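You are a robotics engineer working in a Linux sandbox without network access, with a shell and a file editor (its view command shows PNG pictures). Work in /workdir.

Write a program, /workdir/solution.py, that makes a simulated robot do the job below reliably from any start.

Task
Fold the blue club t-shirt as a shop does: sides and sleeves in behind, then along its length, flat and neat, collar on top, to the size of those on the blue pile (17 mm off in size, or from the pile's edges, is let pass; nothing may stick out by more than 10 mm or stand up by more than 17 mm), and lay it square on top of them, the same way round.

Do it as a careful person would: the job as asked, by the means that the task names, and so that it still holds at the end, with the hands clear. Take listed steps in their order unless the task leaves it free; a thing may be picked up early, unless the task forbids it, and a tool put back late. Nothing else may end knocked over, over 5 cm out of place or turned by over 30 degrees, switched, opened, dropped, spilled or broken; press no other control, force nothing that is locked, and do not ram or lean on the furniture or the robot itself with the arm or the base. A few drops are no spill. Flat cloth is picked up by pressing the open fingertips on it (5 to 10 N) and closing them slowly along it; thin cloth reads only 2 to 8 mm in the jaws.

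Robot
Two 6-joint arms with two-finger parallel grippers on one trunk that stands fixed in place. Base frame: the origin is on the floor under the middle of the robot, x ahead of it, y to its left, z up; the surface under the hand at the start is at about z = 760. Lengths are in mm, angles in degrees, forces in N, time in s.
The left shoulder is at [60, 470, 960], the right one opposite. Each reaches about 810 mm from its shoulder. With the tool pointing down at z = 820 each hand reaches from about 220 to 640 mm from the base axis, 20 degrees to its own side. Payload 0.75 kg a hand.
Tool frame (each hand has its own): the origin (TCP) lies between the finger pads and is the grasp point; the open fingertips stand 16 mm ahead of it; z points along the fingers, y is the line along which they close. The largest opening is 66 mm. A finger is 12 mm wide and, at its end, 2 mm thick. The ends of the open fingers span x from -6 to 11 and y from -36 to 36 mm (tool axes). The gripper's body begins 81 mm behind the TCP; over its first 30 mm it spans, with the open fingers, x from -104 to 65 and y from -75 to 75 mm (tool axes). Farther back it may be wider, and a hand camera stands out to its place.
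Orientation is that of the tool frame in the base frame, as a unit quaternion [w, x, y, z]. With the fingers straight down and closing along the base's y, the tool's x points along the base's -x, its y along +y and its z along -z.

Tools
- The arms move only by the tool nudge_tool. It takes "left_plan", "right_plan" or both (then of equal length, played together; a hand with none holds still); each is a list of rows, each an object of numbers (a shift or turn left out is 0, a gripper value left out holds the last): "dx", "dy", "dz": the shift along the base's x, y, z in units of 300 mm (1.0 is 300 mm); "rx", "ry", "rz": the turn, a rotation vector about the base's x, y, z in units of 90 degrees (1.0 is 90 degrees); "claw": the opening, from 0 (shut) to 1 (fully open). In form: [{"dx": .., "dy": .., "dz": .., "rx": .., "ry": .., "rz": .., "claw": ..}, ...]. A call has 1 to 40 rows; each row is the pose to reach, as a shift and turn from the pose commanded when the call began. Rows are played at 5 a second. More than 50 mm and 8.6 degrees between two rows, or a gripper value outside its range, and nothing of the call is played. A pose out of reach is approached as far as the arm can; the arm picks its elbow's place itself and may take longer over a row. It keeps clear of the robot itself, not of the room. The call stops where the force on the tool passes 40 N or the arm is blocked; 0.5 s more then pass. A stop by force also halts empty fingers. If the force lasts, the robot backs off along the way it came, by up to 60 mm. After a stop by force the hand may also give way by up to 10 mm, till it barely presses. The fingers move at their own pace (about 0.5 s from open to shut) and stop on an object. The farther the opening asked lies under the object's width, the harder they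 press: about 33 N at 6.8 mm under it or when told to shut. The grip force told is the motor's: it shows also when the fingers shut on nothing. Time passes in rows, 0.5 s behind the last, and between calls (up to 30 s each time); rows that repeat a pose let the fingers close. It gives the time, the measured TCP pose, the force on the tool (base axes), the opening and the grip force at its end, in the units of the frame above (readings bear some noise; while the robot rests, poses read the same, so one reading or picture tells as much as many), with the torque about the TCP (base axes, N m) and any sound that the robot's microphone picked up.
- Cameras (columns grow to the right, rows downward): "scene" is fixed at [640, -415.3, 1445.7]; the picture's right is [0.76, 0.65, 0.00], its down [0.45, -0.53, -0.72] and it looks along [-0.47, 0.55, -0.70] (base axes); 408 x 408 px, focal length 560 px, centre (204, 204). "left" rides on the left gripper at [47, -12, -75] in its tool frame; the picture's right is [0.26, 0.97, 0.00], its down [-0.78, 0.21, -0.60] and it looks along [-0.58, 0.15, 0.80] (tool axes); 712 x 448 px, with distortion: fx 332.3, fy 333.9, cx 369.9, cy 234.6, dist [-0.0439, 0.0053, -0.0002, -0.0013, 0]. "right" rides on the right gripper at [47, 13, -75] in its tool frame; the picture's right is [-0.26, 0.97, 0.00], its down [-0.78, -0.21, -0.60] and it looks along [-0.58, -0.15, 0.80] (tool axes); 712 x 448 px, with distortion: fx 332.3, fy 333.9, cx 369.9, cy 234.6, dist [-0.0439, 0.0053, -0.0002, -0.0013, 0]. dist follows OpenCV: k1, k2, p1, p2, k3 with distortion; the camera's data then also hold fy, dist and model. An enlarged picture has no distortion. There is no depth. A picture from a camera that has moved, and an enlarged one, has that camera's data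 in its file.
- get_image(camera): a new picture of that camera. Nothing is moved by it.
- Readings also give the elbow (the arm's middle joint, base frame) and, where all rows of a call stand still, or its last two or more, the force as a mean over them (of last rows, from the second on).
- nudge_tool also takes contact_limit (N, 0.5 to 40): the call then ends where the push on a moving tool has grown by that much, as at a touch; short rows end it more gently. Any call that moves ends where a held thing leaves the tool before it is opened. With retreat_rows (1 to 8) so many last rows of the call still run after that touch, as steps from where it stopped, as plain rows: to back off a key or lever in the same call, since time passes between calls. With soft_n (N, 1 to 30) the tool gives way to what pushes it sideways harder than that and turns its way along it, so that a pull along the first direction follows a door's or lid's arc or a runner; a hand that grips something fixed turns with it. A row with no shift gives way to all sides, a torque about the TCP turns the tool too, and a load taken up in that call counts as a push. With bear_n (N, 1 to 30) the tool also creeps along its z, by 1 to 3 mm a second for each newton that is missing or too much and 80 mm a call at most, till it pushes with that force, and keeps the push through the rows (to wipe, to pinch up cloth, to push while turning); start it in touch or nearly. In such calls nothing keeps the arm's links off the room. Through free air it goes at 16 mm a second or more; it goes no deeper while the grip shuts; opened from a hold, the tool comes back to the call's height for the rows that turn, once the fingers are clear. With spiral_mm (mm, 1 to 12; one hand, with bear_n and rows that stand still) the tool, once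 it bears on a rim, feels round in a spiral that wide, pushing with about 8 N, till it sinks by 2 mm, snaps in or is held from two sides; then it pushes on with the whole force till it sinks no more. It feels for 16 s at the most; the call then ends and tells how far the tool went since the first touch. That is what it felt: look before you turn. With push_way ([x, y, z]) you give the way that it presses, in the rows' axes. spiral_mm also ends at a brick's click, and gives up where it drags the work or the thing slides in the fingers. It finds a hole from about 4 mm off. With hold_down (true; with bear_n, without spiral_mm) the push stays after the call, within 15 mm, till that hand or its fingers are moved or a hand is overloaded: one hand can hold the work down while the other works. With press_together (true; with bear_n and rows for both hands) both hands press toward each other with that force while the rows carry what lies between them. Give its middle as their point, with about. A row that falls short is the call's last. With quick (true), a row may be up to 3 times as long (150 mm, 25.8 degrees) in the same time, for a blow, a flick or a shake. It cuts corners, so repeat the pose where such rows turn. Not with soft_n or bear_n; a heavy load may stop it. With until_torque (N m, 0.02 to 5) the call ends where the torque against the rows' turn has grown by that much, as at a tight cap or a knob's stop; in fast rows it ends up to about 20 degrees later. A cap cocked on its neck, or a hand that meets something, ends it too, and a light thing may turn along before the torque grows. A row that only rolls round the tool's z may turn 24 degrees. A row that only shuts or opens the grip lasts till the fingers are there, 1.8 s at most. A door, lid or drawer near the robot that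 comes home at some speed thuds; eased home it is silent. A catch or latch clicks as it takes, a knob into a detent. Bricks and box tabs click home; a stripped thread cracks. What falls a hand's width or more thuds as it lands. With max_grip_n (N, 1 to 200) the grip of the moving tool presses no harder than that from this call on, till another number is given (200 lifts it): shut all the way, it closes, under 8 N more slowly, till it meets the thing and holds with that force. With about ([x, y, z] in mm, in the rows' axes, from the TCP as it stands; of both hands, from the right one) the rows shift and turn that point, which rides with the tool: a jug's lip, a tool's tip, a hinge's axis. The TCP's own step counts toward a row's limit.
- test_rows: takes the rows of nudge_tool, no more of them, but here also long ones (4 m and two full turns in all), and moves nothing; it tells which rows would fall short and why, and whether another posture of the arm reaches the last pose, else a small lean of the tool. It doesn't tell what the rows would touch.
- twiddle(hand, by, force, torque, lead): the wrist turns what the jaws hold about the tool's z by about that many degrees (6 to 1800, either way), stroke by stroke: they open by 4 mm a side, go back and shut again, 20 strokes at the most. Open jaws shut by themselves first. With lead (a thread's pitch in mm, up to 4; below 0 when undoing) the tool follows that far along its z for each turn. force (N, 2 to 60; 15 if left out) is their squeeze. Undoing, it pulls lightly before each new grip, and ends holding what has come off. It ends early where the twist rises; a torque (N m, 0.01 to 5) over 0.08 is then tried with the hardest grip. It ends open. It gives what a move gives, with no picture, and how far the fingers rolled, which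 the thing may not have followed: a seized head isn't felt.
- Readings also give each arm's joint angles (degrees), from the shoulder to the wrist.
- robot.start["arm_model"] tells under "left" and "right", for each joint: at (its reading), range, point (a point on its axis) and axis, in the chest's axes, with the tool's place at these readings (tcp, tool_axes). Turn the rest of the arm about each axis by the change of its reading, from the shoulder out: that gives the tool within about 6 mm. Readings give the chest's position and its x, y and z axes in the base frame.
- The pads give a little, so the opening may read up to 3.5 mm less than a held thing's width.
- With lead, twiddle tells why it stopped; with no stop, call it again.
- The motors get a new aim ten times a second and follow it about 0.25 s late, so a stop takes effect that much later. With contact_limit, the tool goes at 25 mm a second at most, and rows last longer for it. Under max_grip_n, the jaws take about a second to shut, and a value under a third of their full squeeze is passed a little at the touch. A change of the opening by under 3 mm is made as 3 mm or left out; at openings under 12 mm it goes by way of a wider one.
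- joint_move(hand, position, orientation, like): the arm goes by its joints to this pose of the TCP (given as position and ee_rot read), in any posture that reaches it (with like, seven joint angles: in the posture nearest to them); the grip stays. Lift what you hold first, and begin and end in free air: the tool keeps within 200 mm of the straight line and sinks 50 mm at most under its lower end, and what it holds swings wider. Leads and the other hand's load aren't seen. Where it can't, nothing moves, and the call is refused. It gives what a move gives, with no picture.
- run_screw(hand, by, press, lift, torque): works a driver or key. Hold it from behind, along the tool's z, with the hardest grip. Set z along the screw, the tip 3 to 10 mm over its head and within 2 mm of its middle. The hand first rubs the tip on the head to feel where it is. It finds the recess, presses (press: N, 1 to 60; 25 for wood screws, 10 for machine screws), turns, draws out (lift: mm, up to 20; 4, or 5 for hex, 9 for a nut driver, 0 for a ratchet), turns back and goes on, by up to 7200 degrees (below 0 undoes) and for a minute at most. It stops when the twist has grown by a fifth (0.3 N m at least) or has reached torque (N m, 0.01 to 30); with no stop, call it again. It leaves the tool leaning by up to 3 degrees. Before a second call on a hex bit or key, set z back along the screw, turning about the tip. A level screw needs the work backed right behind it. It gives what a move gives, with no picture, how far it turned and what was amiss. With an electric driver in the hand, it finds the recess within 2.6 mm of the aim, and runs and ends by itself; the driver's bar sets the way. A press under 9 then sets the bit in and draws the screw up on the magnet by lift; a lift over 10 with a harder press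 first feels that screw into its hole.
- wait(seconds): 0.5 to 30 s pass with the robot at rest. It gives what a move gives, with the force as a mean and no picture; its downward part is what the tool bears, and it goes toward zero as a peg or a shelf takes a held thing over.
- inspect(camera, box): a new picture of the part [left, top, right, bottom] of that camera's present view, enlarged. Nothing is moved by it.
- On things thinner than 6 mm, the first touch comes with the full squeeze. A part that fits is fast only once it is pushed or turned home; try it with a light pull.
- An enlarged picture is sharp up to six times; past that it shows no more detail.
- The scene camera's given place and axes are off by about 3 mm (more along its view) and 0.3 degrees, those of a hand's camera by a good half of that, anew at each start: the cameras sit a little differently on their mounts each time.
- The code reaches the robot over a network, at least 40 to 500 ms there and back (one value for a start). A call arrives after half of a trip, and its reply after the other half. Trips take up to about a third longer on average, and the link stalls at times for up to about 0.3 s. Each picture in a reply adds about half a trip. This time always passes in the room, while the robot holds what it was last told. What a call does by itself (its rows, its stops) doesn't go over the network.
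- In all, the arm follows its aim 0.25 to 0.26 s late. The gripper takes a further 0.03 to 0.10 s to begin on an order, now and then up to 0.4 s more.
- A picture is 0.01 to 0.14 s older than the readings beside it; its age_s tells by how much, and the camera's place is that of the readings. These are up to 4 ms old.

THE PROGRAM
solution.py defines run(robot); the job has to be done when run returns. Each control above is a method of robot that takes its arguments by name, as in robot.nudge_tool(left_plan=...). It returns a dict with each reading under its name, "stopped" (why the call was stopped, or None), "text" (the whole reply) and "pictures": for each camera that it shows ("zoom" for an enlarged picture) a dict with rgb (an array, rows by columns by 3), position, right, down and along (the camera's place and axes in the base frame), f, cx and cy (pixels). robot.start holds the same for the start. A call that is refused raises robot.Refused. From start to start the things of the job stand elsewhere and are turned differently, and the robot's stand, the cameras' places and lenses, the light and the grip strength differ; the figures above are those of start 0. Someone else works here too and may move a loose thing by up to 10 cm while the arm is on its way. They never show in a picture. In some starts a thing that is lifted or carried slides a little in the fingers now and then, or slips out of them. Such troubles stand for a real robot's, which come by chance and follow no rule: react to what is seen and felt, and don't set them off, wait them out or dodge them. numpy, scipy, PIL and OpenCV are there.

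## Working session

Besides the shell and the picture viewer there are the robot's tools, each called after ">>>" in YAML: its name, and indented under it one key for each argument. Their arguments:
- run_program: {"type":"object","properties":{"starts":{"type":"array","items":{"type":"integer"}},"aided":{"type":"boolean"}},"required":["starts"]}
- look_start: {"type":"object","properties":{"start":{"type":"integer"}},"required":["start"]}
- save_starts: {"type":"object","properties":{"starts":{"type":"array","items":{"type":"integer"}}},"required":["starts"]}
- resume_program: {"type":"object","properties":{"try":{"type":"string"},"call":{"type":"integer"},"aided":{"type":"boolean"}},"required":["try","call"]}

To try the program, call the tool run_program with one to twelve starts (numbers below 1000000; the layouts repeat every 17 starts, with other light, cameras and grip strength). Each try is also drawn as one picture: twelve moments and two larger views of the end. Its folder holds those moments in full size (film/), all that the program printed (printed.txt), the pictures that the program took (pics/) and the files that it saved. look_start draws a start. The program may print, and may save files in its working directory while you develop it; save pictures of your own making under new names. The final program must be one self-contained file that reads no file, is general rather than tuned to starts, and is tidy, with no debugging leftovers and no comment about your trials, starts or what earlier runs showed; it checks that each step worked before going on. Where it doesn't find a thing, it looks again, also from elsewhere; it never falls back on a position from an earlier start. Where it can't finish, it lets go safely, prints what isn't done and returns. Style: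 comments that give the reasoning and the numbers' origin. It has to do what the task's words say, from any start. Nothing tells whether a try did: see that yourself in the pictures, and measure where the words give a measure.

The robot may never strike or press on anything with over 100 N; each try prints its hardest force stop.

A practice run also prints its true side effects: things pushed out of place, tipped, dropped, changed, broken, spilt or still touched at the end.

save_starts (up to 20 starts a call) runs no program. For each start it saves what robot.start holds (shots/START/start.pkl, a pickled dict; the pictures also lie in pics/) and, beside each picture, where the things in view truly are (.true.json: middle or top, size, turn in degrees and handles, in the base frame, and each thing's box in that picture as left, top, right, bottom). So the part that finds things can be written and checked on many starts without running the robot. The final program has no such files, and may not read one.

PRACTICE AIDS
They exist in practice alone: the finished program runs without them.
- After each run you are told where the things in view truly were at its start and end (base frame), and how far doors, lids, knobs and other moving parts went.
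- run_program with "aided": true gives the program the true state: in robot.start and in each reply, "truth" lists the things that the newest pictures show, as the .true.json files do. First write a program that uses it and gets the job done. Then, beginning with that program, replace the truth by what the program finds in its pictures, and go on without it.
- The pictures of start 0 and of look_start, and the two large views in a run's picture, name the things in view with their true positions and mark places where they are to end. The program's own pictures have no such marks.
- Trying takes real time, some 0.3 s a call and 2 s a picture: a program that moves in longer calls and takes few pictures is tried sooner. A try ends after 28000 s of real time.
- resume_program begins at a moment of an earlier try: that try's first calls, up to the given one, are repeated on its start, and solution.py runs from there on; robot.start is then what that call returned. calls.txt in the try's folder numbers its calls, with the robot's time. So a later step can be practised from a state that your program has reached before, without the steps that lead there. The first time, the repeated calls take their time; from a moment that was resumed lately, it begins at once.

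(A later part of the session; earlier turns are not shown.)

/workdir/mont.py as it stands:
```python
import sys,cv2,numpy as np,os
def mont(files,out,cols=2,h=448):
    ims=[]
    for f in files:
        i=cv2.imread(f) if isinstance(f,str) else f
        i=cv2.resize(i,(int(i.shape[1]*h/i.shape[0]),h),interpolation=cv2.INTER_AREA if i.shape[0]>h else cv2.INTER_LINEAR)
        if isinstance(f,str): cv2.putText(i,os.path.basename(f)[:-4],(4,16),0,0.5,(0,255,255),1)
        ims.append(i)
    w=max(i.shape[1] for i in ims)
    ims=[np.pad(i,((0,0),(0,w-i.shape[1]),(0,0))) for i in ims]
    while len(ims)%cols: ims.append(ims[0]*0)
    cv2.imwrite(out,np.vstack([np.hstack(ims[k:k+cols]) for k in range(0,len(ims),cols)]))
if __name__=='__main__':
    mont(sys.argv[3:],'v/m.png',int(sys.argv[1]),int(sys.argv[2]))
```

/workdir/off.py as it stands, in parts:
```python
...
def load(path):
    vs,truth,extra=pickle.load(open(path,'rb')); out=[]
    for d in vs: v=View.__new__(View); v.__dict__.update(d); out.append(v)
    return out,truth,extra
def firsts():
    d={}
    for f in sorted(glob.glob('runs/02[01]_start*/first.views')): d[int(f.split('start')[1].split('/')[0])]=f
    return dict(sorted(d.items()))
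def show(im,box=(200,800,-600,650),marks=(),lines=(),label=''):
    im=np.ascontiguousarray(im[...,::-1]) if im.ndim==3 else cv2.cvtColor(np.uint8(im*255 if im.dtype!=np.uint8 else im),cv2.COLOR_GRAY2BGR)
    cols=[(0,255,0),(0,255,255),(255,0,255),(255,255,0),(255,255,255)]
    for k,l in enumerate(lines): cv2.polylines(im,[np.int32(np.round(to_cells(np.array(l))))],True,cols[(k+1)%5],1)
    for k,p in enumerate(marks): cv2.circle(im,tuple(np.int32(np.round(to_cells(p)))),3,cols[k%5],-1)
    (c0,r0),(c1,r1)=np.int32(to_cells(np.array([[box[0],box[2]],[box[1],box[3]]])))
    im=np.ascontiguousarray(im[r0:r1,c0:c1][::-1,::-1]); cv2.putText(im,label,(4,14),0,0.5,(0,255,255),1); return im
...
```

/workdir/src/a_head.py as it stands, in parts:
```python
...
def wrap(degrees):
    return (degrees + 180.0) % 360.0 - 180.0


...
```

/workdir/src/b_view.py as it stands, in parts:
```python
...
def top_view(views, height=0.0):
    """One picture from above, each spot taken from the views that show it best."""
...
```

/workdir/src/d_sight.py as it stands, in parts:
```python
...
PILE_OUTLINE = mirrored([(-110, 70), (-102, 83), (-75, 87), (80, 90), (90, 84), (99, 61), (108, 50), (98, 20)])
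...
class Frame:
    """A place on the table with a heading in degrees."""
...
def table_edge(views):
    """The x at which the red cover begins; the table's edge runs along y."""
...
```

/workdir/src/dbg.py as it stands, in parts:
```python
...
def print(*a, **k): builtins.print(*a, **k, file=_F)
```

View /workdir/runs/024_start12/film.png

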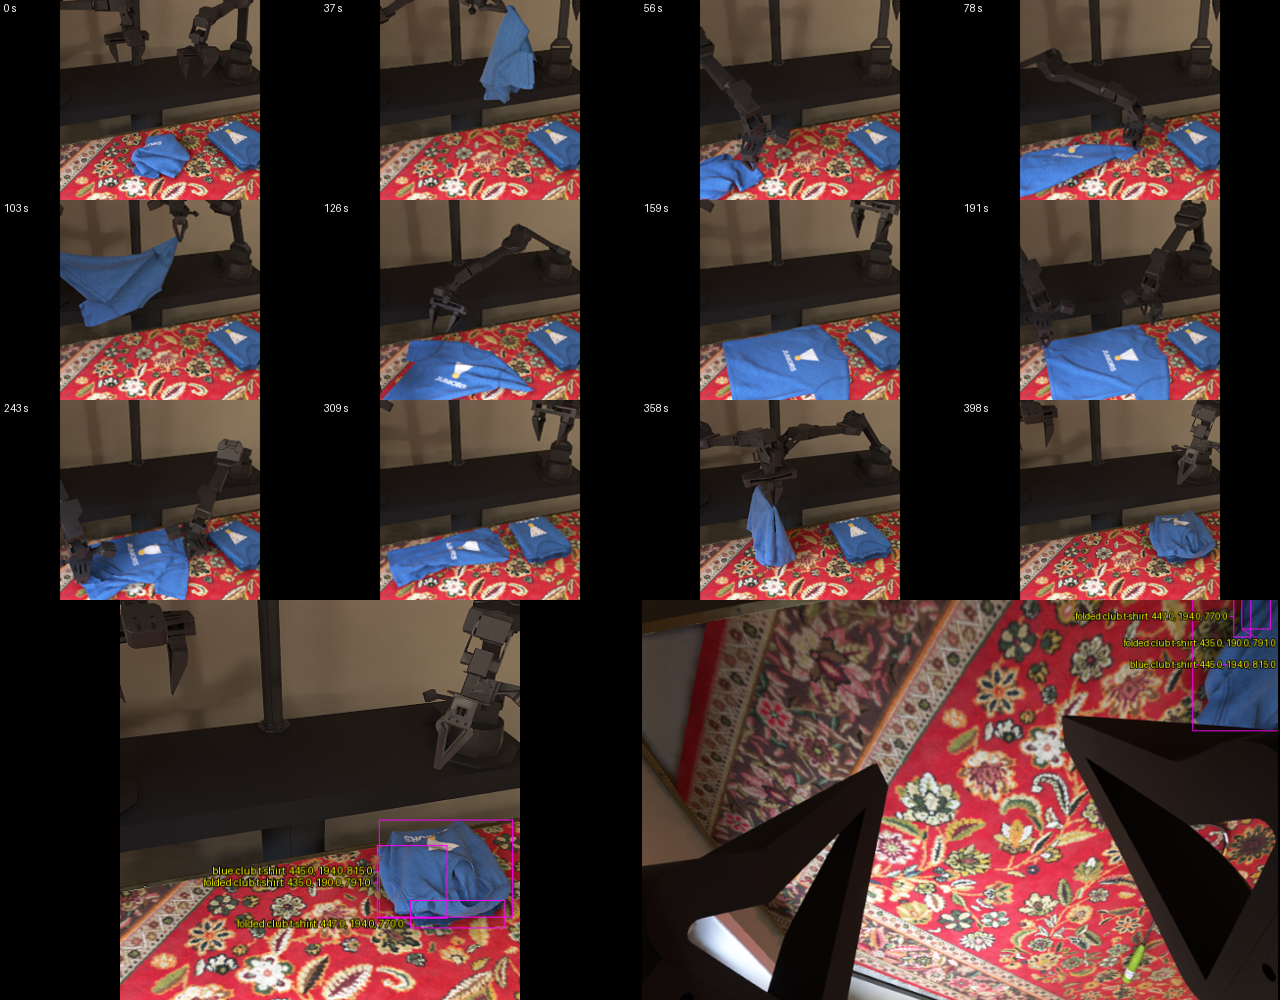

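```bash
cd /workdir && cat shots/0/pics/000_scene.true.json; echo; cat runs/024_start12/printed.txt | tail -20; python3 mont.py 3 400 runs/024_start12/pics/{181_scene,182_left,183_right,185_scene,186_left,187_right}.png; ls runs/024_start12/pics | tail -32; python3 -c "import mujoco" ; nproc; free -g; which gcc g++ cc clang; python3 -c "import numba"
```

```text
{"time_s": 0.0, "things": [{"name": "blue club t-shirt", "centre": [469.0, 9.0, 782.0], "corners": [[367.0, -36.0, 771.0], [539.0, -99.0, 765.0], [576.0, 40.0, 775.0], [453.0, 103.0, 777.0]], "top_z": 825.0, "own_corners": [[516.0, 38.0, 763.0], [466.0, 3.0, 762.0], [429.0, 66.0, 761.0], [527.0, -99.0, 762.0]], "lies_open": 0.22, "neck": [428.0, -32.0, 762.0], "box": [231, 269, 391, 408]}, {"name": "folded club t-shirt", "centre": [572.0, 216.0, 791.0], "size": [189.0, 229.0, 21.0], "yaw": -89.0, "tilt": 0, "foot_top_z": [781.0, 802.0], "box": [356, 215, 408, 307]}, {"name": "folded club t-shirt", "centre": [582.0, 219.0, 770.0], "size": [189.0, 229.0, 21.0], "yaw": -92.0, "tilt": 0, "foot_top_z": [758.0, 782.0], "box": [358, 279, 408, 313]}]}
170_left.json
170_left.png
171_right.json
171_right.png
173_left.json
173_left.png
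174_right.json
174_right.png
181_scene.json
181_scene.png
182_left.json
182_left.png
183_right.json
183_right.png
185_scene.json
185_scene.png
186_left.json
186_left.png
187_right.json
187_right.png
190_scene.json
190_scene.png
191_left.json
191_left.png
192_right.json
192_right.png
197_left.json
197_left.png
199_left.json
199_left.png
202_left.json
202_left.png
2
               total        used        free      shared  buff/cache   available
Mem:               3           0           3           0           0           3
Swap:              0           0           0which: no gcc in (/usr/local/sbin:/usr/local/bin:/usr/sbin:/usr/bin:/sbin:/bin)
which: no g++ in (/usr/local/sbin:/usr/local/bin:/usr/sbin:/usr/bin:/sbin:/bin)
which: no cc in (/usr/local/sbin:/usr/local/bin:/usr/sbin:/usr/bin:/sbin:/bin)
which: no clang in (/usr/local/sbin:/usr/local/bin:/usr/sbin:/usr/bin:/sbin:/bin)
Traceback (most recent call last):
  File "<string>", line 1, in <module>
    import numba
ModuleNotFoundError: No module named 'numba'
```

```bash
cd /workdir && python3 mont.py 2 420 runs/013_start12/fold1.png runs/014_start12/fold2.png runs/016_start12/fold3.png runs/018_start12/flip.png && cp v/m.png v/m1.png; ls runs/016_start12/pics runs/018_start12/pics | tr '\n' ' '; sed -n '/^def run/,$p' runs/016_start12/solution.py; sed -n '/^def run/,$p' runs/018_start12/solution.py; python3 mont.py 3 400 runs/024_start12/pics/{181_scene,185_scene,190_scene,197_left,199_left,202_left}.png
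```

```text
runs/016_start12/pics: 210_right.json 210_right.png 214_left.json 214_left.png 215_right.json 215_right.png 219_left.json 219_left.png 220_right.json 220_right.png 222_left.json 222_left.png 223_right.json 223_right.png 231_left.json 231_left.png 232_right.json 232_right.png 235_left.json 235_left.png 240_left.json 240_left.png 242_left.json 242_left.png 244_scene.json 244_scene.png 247_right.json 247_right.png 249_right.json 249_right.png 253_left.json 253_left.png 255_left.json 255_left.png 256_right.json 256_right.png  runs/018_start12/pics: 233_right.json 233_right.png 236_left.json 236_left.png 238_right.json 238_right.png 242_left.json 242_left.png 243_right.json 243_right.png 245_left.json 245_left.png 246_right.json 246_right.png 249_scene.json 249_scene.png 251_scene.json 251_scene.png 253_left.json 253_left.png 254_right.json 254_right.png 257_left.json 257_left.png 258_right.json 258_right.png 260_left.json 260_left.png 261_right.json 261_right.png def run(robot):
    rig=new_rig(robot,'/workdir/runs/014_start12/fold2.pkl')
    L,R=rig.arms['left'],rig.arms['right']
    def two(yl,z,xl=356,xr=508): return {'left':leanp(rig,'left',at((xl,yl),z),-58,28),'right':leanp(rig,'right',at((xr,yl+2),z),50,30)}
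    rig.go({'left':U(rig,'left',[340,170,950]),'right':U(rig,'right',[480,-100,950])})
    pinch3(rig,two(56,0),opening=56,low=3)
    way=[two(y,z) for y,z in ((58,40),(70,110),(90,190))]
    rig.go({h:[w[h] for w in way] for h in HANDS},step=25); print(tr(rig)); dump_rig(rig,'hemup')
    yc=tr(rig)[0][4][1]; ye=yc+229-165+3; print('collar',yc,'end',ye)
    way=[two(90+(ye-90)*s,z) for s,z in ((0.1,175),(0.35,145),(0.65,105),(0.88,65),(1,40))]
    rig.go({h:[w[h] for w in way] for h in HANDS},step=25)
    rig.settle({h:way[-1][h].tip for h in HANDS}); print({h:rig.pose(h).tip-way[-1][h].tip for h in HANDS})
    letgo(rig); survey(rig,'fold3',n=1,height=20); dump_rig(rig,'fold3')
    K,t=tr(rig); y=np.mean(sorted(c[1] for c in t['corners'])[2:])
    rig.go({'right':U(rig,'right',[330,-430,1050])})
    pinch3(rig,{'left':L.level(at((432,y-12)),0)},opening=56,low=6)
    if L.opening<0.5: return
    P=rig.pose('left'); f=bearing(-P.axes[:,0]); p=P.tip
    rig.go({'left':[Pose(p+d,tool_axes(f)) for d in ([0,-10,60],[0,-45,140],[0,-70,210],[0,-40,280])]},step=25)
    rig.robot.get_image(camera='scene'); print(tr(rig))
    c=np.array([488,257.]); u=heading(18)
    rig.go({'left':[Pose(at((500,80),330),tool_axes(f-40)),Pose(at(c+u*115,300),tool_axes(f-72))]},step=25,stay=3)
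    peek(rig,'right',at(c+u*115,180),np.array([380,-100,1000.])); print(tr(rig)); dump_rig(rig,'hang')
    rig.go({'left':[Pose(at(c+u*s,z),tool_axes(f-72)) for s,z in ((112,262),(60,240),(-20,185),(-75,125),(-102,80))]},step=20)
    rig.look('right')
    letgo(rig,['left']); print(tr(rig))
    views=[]
    for tip,fa in (([420,300,1060],-10),([520,260,1060],0)):
        rig.go({'left':Pose(tip,tool_axes(fa,-6),66)}); views.append(rig.look('left'))
    save_top('end',views,height=60); print(tr(rig)); rig.look('right'); dump_rig(rig,'end')
def run(robot):
    rig=new_rig(robot,'/workdir/runs/016_start12/fold3.pkl')
    L,R=rig.arms['left'],rig.arms['right']
    rig.go({'left':U(rig,'left',[310,100,950]),'right':U(rig,'right',[480,-150,950])})
    pinch3(rig,{'left':leanp(rig,'left',at((326,-54)),-62,28),'right':leanp(rig,'right',at((488,-64)),44,30)},opening=56,low=4)
    D=norm(rig.pose('left').tip-rig.pose('right').tip)
    def two(m,ang,z,lean=25):
        m=np.array(m,float); P={'left':at(m+heading(ang)*D/2,z),'right':at(m-heading(ang)*D/2,z)}
        return {h:leanp(rig,h,p,bearing(p-rig.arms[h].shoulder),lean) for h,p in P.items()}
    def go(*ws,**kw): W=[two(*w) for w in ws]; rig.go({h:[w[h] for w in W] for h in HANDS},**kw)
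    go(((407,-66),177,60),((407,-100),177,140),((410,-120),177,215),((420,-90),170,280),step=25)
    rig.robot.get_image(camera='scene'); print(tr(rig))
    go(((500,-50),135,290),((600,-20),90,270),stay=3,step=25)
    rig.robot.get_image(camera='scene'); print(tr(rig)); dump_rig(rig,'hang')
    go(((600,-20),90,215),((570,-20),90,195),((500,-20),90,145),((430,-20),90,80),((385,-20),90,32),step=20)
    for h in HANDS: rig.look(h)
    letgo(rig); survey(rig,'flip',n=2,height=20); dump_rig(rig,'flip')
```

View /workdir/v/m1.png

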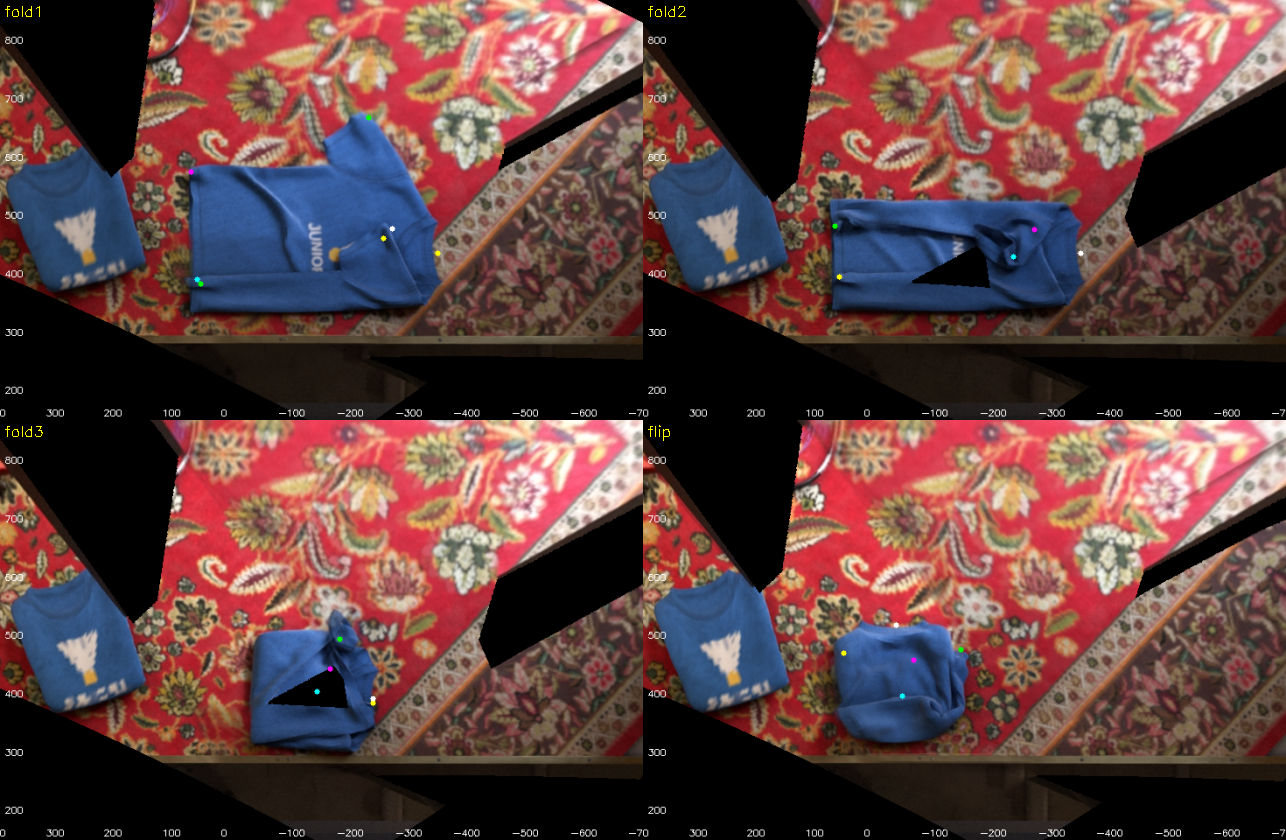

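View /workdir/v/m.png

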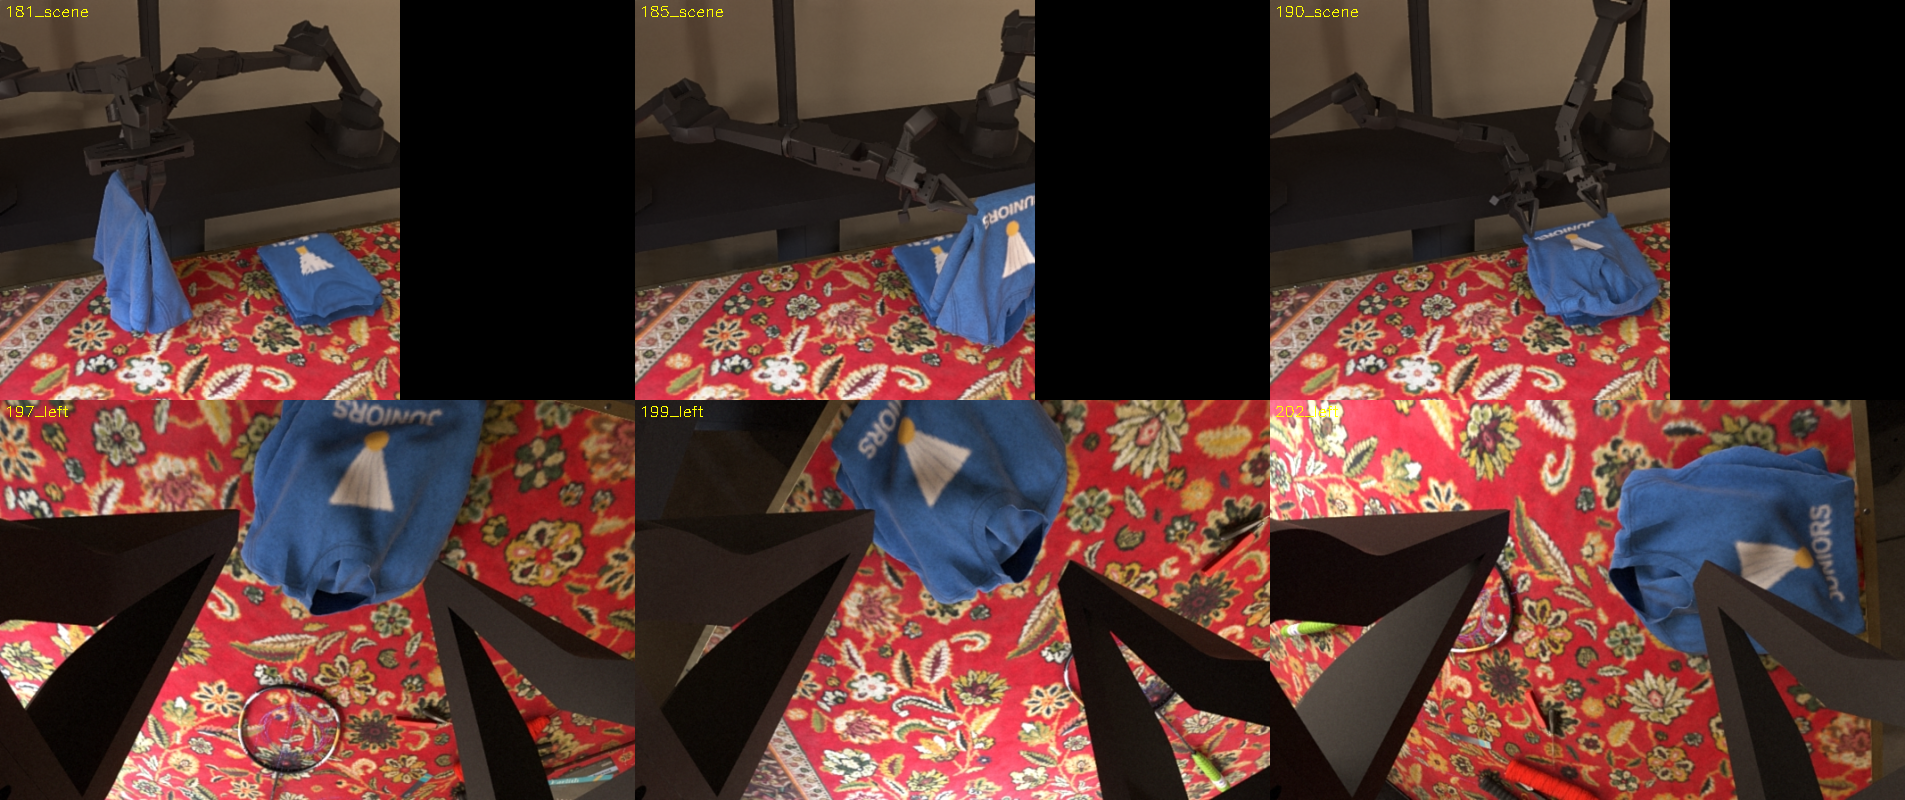

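```bash
cd /workdir
mkdir -p old && cp src/*.py old/; sed -n '/^def run/,$p' runs/013_start12/solution.py; sed -n '/^def run/,$p' runs/014_start12/solution.py | head -24; grep -h "DBG lies" runs/024_start*/log.txt | cut -c1-200; grep -h "s3 truth" runs/024_start3/log.txt;  python3 mont.py 4 260 runs/024_start{0,1,3,5,7,8,12,14,15,16}/s3.png runs/024_start{0,12}/s2.png
```

```text
def run(robot):
    rig=new_rig(robot,'/workdir/runs/012_start12/held.pkl')
    L,R=rig.arms['left'],rig.arms['right']
    def W(x,za,zb): return ((x,55),za,(x,-258),zb)
    rig.go(pairp(rig,W(540,200,273),W(520,430,503),W(655,410,483)),stay=3)
    print(tr(rig))
    rig.go(pairp(rig,W(650,385,458),W(600,355,428),W(480,245,318),W(350,120,193),W(280,52,125)),step=25)
    rig.robot.get_image(camera='scene'); K,t=tr(rig); print(K)
    for h in HANDS: rig.look(h)
    dump_rig(rig,'held')
    far=K[0][0]; xc=far-157; print('xc',xc)
    p={h:rig.pose(h).tip for h in HANDS}
    q={'left':at((xc-36,p['left'][1]),22),'right':at((xc+42,p['right'][1]),22)}
    rig.go({h:[U(rig,h,p[h]+(q[h]-p[h])*s+UP*u*(1 if h=='right' else 0.5)) for s,u in ((0.4,30),(0.75,30),(1,0))] for h in HANDS},step=20)
    rig.settle(q,3,2); letgo(rig)
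    survey(rig,'fold1',list(q.values())); dump_rig(rig,'fold1')
    K,t=tr(rig); a=K[0][:2]+unit([-1,-1])*12; b=K[3][:2]+unit([-1,0.1])*10
    pinch2(rig,{'left':L.level(at(a)),'right':R.level(at(b))})
    p={h:rig.pose(h).tip for h in HANDS}
    arc(rig,{h:(2*(xc+97)-p[h][0],p[h][1]) for h in HANDS},h_end=30)
    letgo(rig); survey(rig,'fold2'); dump_rig(rig,'fold2')
def run(robot):
    rig=new_rig(robot,'/workdir/runs/013_start12/fold1.pkl')
    L,R=rig.arms['left'],rig.arms['right']
    a=np.array([575,69])+unit([-1,-1])*8; b=np.array([668,-233])+unit([-1,0.1])*5
    pinch2(rig,{'left':L.level(at(a)),'right':R.level(at(b))},opening=34)
    p={h:rig.pose(h).tip for h in HANDS}
    roll_over(rig,{'left':(490,p['left'][1]),'right':(425,p['right'][1]-5)},{'left':38,'right':75},{'left':24,'right':30})
    for h in HANDS: rig.look(h)
    letgo(rig); survey(rig,'fold2',n=1); dump_rig(rig,'fold2')
    rig.go({'left':U(rig,'left',[330,330,1050])})
    pinch2(rig,{'right':R.level(at((428,62)),10)},opening=34)
    roll_over(rig,{'right':(436,-280)},{'right':105},{'right':42},facing={'right':15})
    rig.look('right')
    letgo(rig,['right']); survey(rig,'fold3',n=1); dump_rig(rig,'fold3')
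    K,t=tr(rig); y=max(c[1] for c in t['corners'])
    rig.go({'right':U(rig,'right',[330,-430,1050])})
    pinch2(rig,{'left':L.level(at((434,y-14)),-90)},opening=40,low=25)
    P=rig.pose('left'); f=bearing(-P.axes[:,0]); p=P.tip
    rig.go({'left':[Pose(p+d,tool_axes(f)) for d in ([0,-10,60],[0,-45,140],[0,-70,210],[0,-40,280])]},step=25)
    rig.robot.get_image(camera='scene'); print(tr(rig))
    c=np.array([488,257.]); u=heading(18)
    rig.go({'left':[Pose(at((500,50),330),tool_axes(f-40)),Pose(at(c+u*115,300),tool_axes(f-72))]},step=25,stay=3)
    peek(rig,'right',at(c+u*115,180),np.array([380,-100,1000.])); print(tr(rig)); dump_rig(rig,'hang')
    rig.go({'left':[Pose(at(c+u*s,z),tool_axes(f-72)) for s,z in ((112,262),(60,240),(-20,185),(-75,125),(-102,80))]},step=20)
DBG lies [(0.259, True, 73), (0.259, True, 73), (0.001, True, 137), (0.214, True, 7)]
DBG lies [(0.264, True, 74), (0.264, True, 74), (0.004, True, 138), (0.351, True, 30)]
DBG lies [(1.345, False, 208), (1.345, False, 208), (0.28, False, 116), (0.463, False, 240)]
DBG lies [(0.247, True, 74), (0.247, True, 74), (0.001, True, 138), (0.199, True, 7)]
DBG lies [(0.218, True, 72), (0.218, True, 72), (0.005, True, 138), (0.168, True, 6)]
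DBG lies [(0.177, False, 269), (0.177, False, 269), (0.084, False, 145), (0.111, False, 204)]
DBG lies [(0.213, True, 73), (0.213, True, 73), (0.0, True, 139), (0.165, True, 7)]
DBG lies [(0.273, False, 283), (0.273, False, 283), (0.177, False, 346), (0.001, False, 217)]
DBG lies [(0.246, True, 73), (0.246, True, 73), (0.001, True, 138), (0.207, True, 7)]
DBG lies [(0.76, False, 82), (0.76, False, 82), (0.67, False, 154), (0.595, False, 244)]
DBG lies [(0.355, False, 272), (0.355, False, 272), (0.485, False, 329), (0.321, True, 228)]
DBG lies [(0.256, True, 75), (0.256, True, 75), (0.001, True, 139), (0.201, True, 9)]
DBG lies [(0.789, False, 180), (0.789, False, 180), (0.721, False, 81), (0.734, False, 90)]
s3 truth [[417.0, -145.0, 780.0], [618.0, 73.0, 766.0], [334.0, -49.0, 767.0], [618.0, -432.0, 775.0], [418.0, -296.0, 762.0]] top 790.0 open 0.61
```

View /workdir/v/m.png

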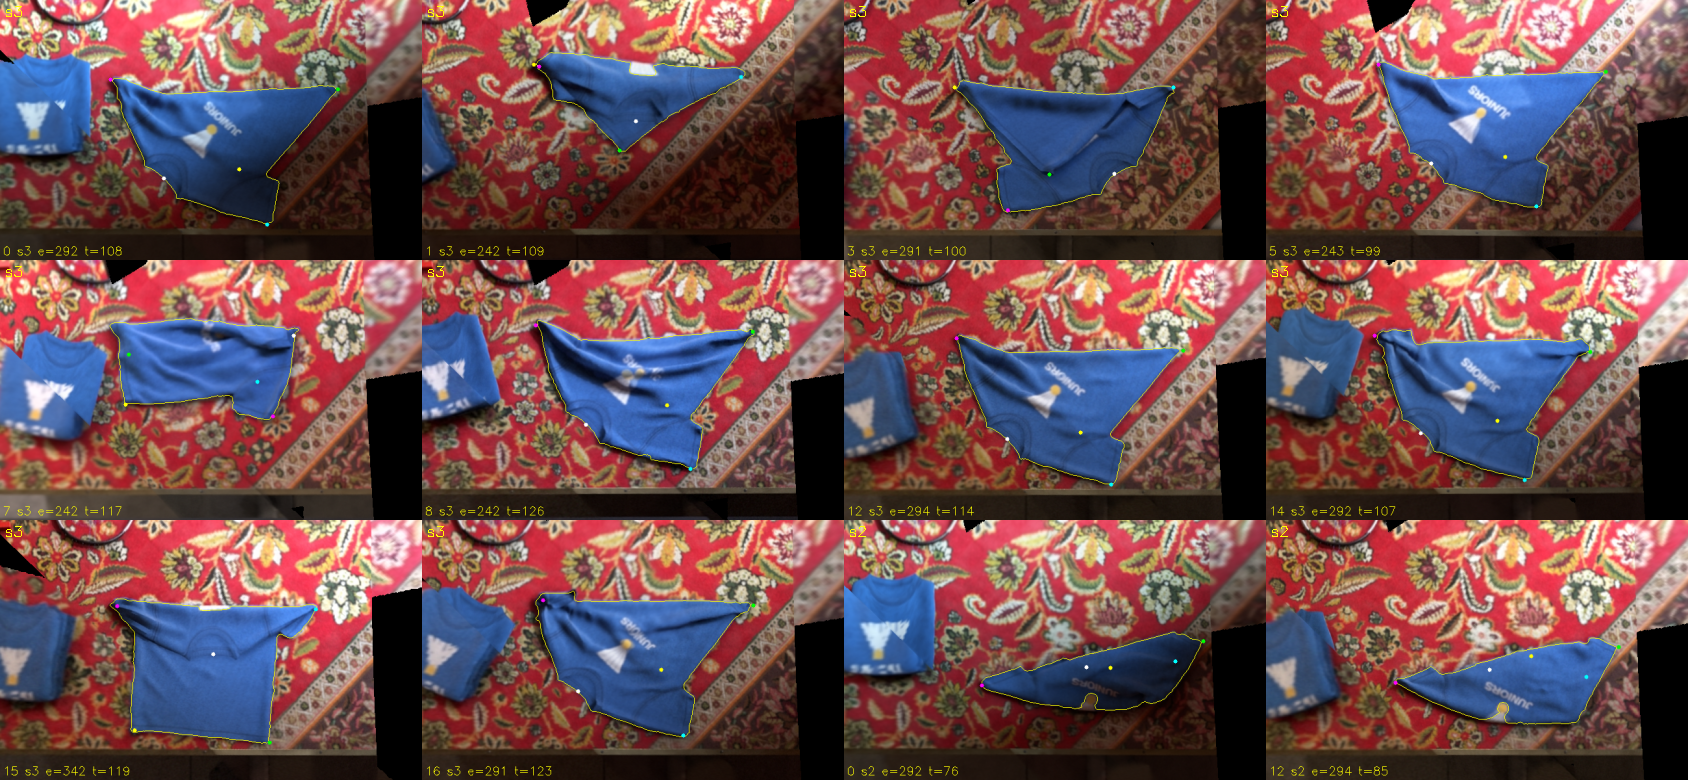

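```bash
cd /workdir && cat > t7.py <<'E'
from off import *
import json
for k,f in firsts().items():
    V,T,e=load(f)
    things={}
    for j in glob.glob(f'shots/{k}/pics/*.true.json'):
        for t in json.load(open(j))['things']: things[(t['name'],round(t['centre'][2]))]=t
    for t in T or []: things[(t['name'],round(t['centre'][2]))]=t
    p=[t for t in things.values() if t['name'].startswith('folded')]; p=max(p,key=lambda t:t['centre'][2])
    F=Frame(p['centre'][:2],p['yaw']+90); b=F(PILE_OUTLINE)
    print(k,'e',round(table_edge(V)),'pile',p['centre'][:2],round(wrap(F.angle)),'ymin',round(b[:,1].min()),[(t['name'][:10],[round(c) for c in t['centre'][:2]]) for t in things.values() if not t['name'].startswith(('folded','blue'))], [[round(c) for c in t['centre'][:2]] for t in things.values() if t['name'].startswith('blue')][:1])
ims=[show(top_view(load(f)[0],5)[0],box=(200,920,-600,680),label=str(k)) for k,f in firsts().items()]
mont(ims,'v/m.png',4,250)
E
python3 t7.py
```

```text
0 e 294 pile [572.0, 216.0] 1 ymin 127 [] [[469, 9]]
1 e 242 pile [445.0, 362.0] 29 ymin 240 [] [[395, 77]]
2 e 243 pile [506.0, 416.0] 25 ymin 298 [('stringing ', [746, 617]), ('string hoo', [753, 553])] [[405, 153]]
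3 e 284 pile [452.0, 416.0] -2 ymin 323 [] [[435, 150]]
4 e 244 pile [464.0, 293.0] -27 ymin 176 [] [[406, 44]]
5 e 243 pile [492.0, 453.0] 4 ymin 361 [] [[409, 146]]
6 e 243 pile [427.0, 360.0] -2 ymin 267 [] [[382, -31]]
7 e 243 pile [476.0, 192.0] -13 ymin 86 [] [[445, -115]]
8 e 244 pile [517.0, 263.0] 17 ymin 154 [] [[418, -125]]
9 e 292 pile [474.0, 309.0] -24 ymin 194 [] [[441, -71]]
10 e 296 pile [503.0, 250.0] -5 ymin 153 [] [[447, 16]]
11 e 242 pile [484.0, 356.0] 14 ymin 251 [] [[362, -17]]
12 e 294 pile [488.0, 257.0] 18 ymin 147 [] [[456, -50]]
13 e 342 pile [594.0, 359.0] 26 ymin 240 [] [[498, 87]]
14 e 292 pile [577.0, 222.0] -17 ymin 113 [] [[490, -12]]
15 e 342 pile [566.0, 253.0] -5 ymin 156 [] [[538, -133]]
16 e 291 pile [532.0, 238.0] -26 ymin 122 [] [[414, 24]]
```

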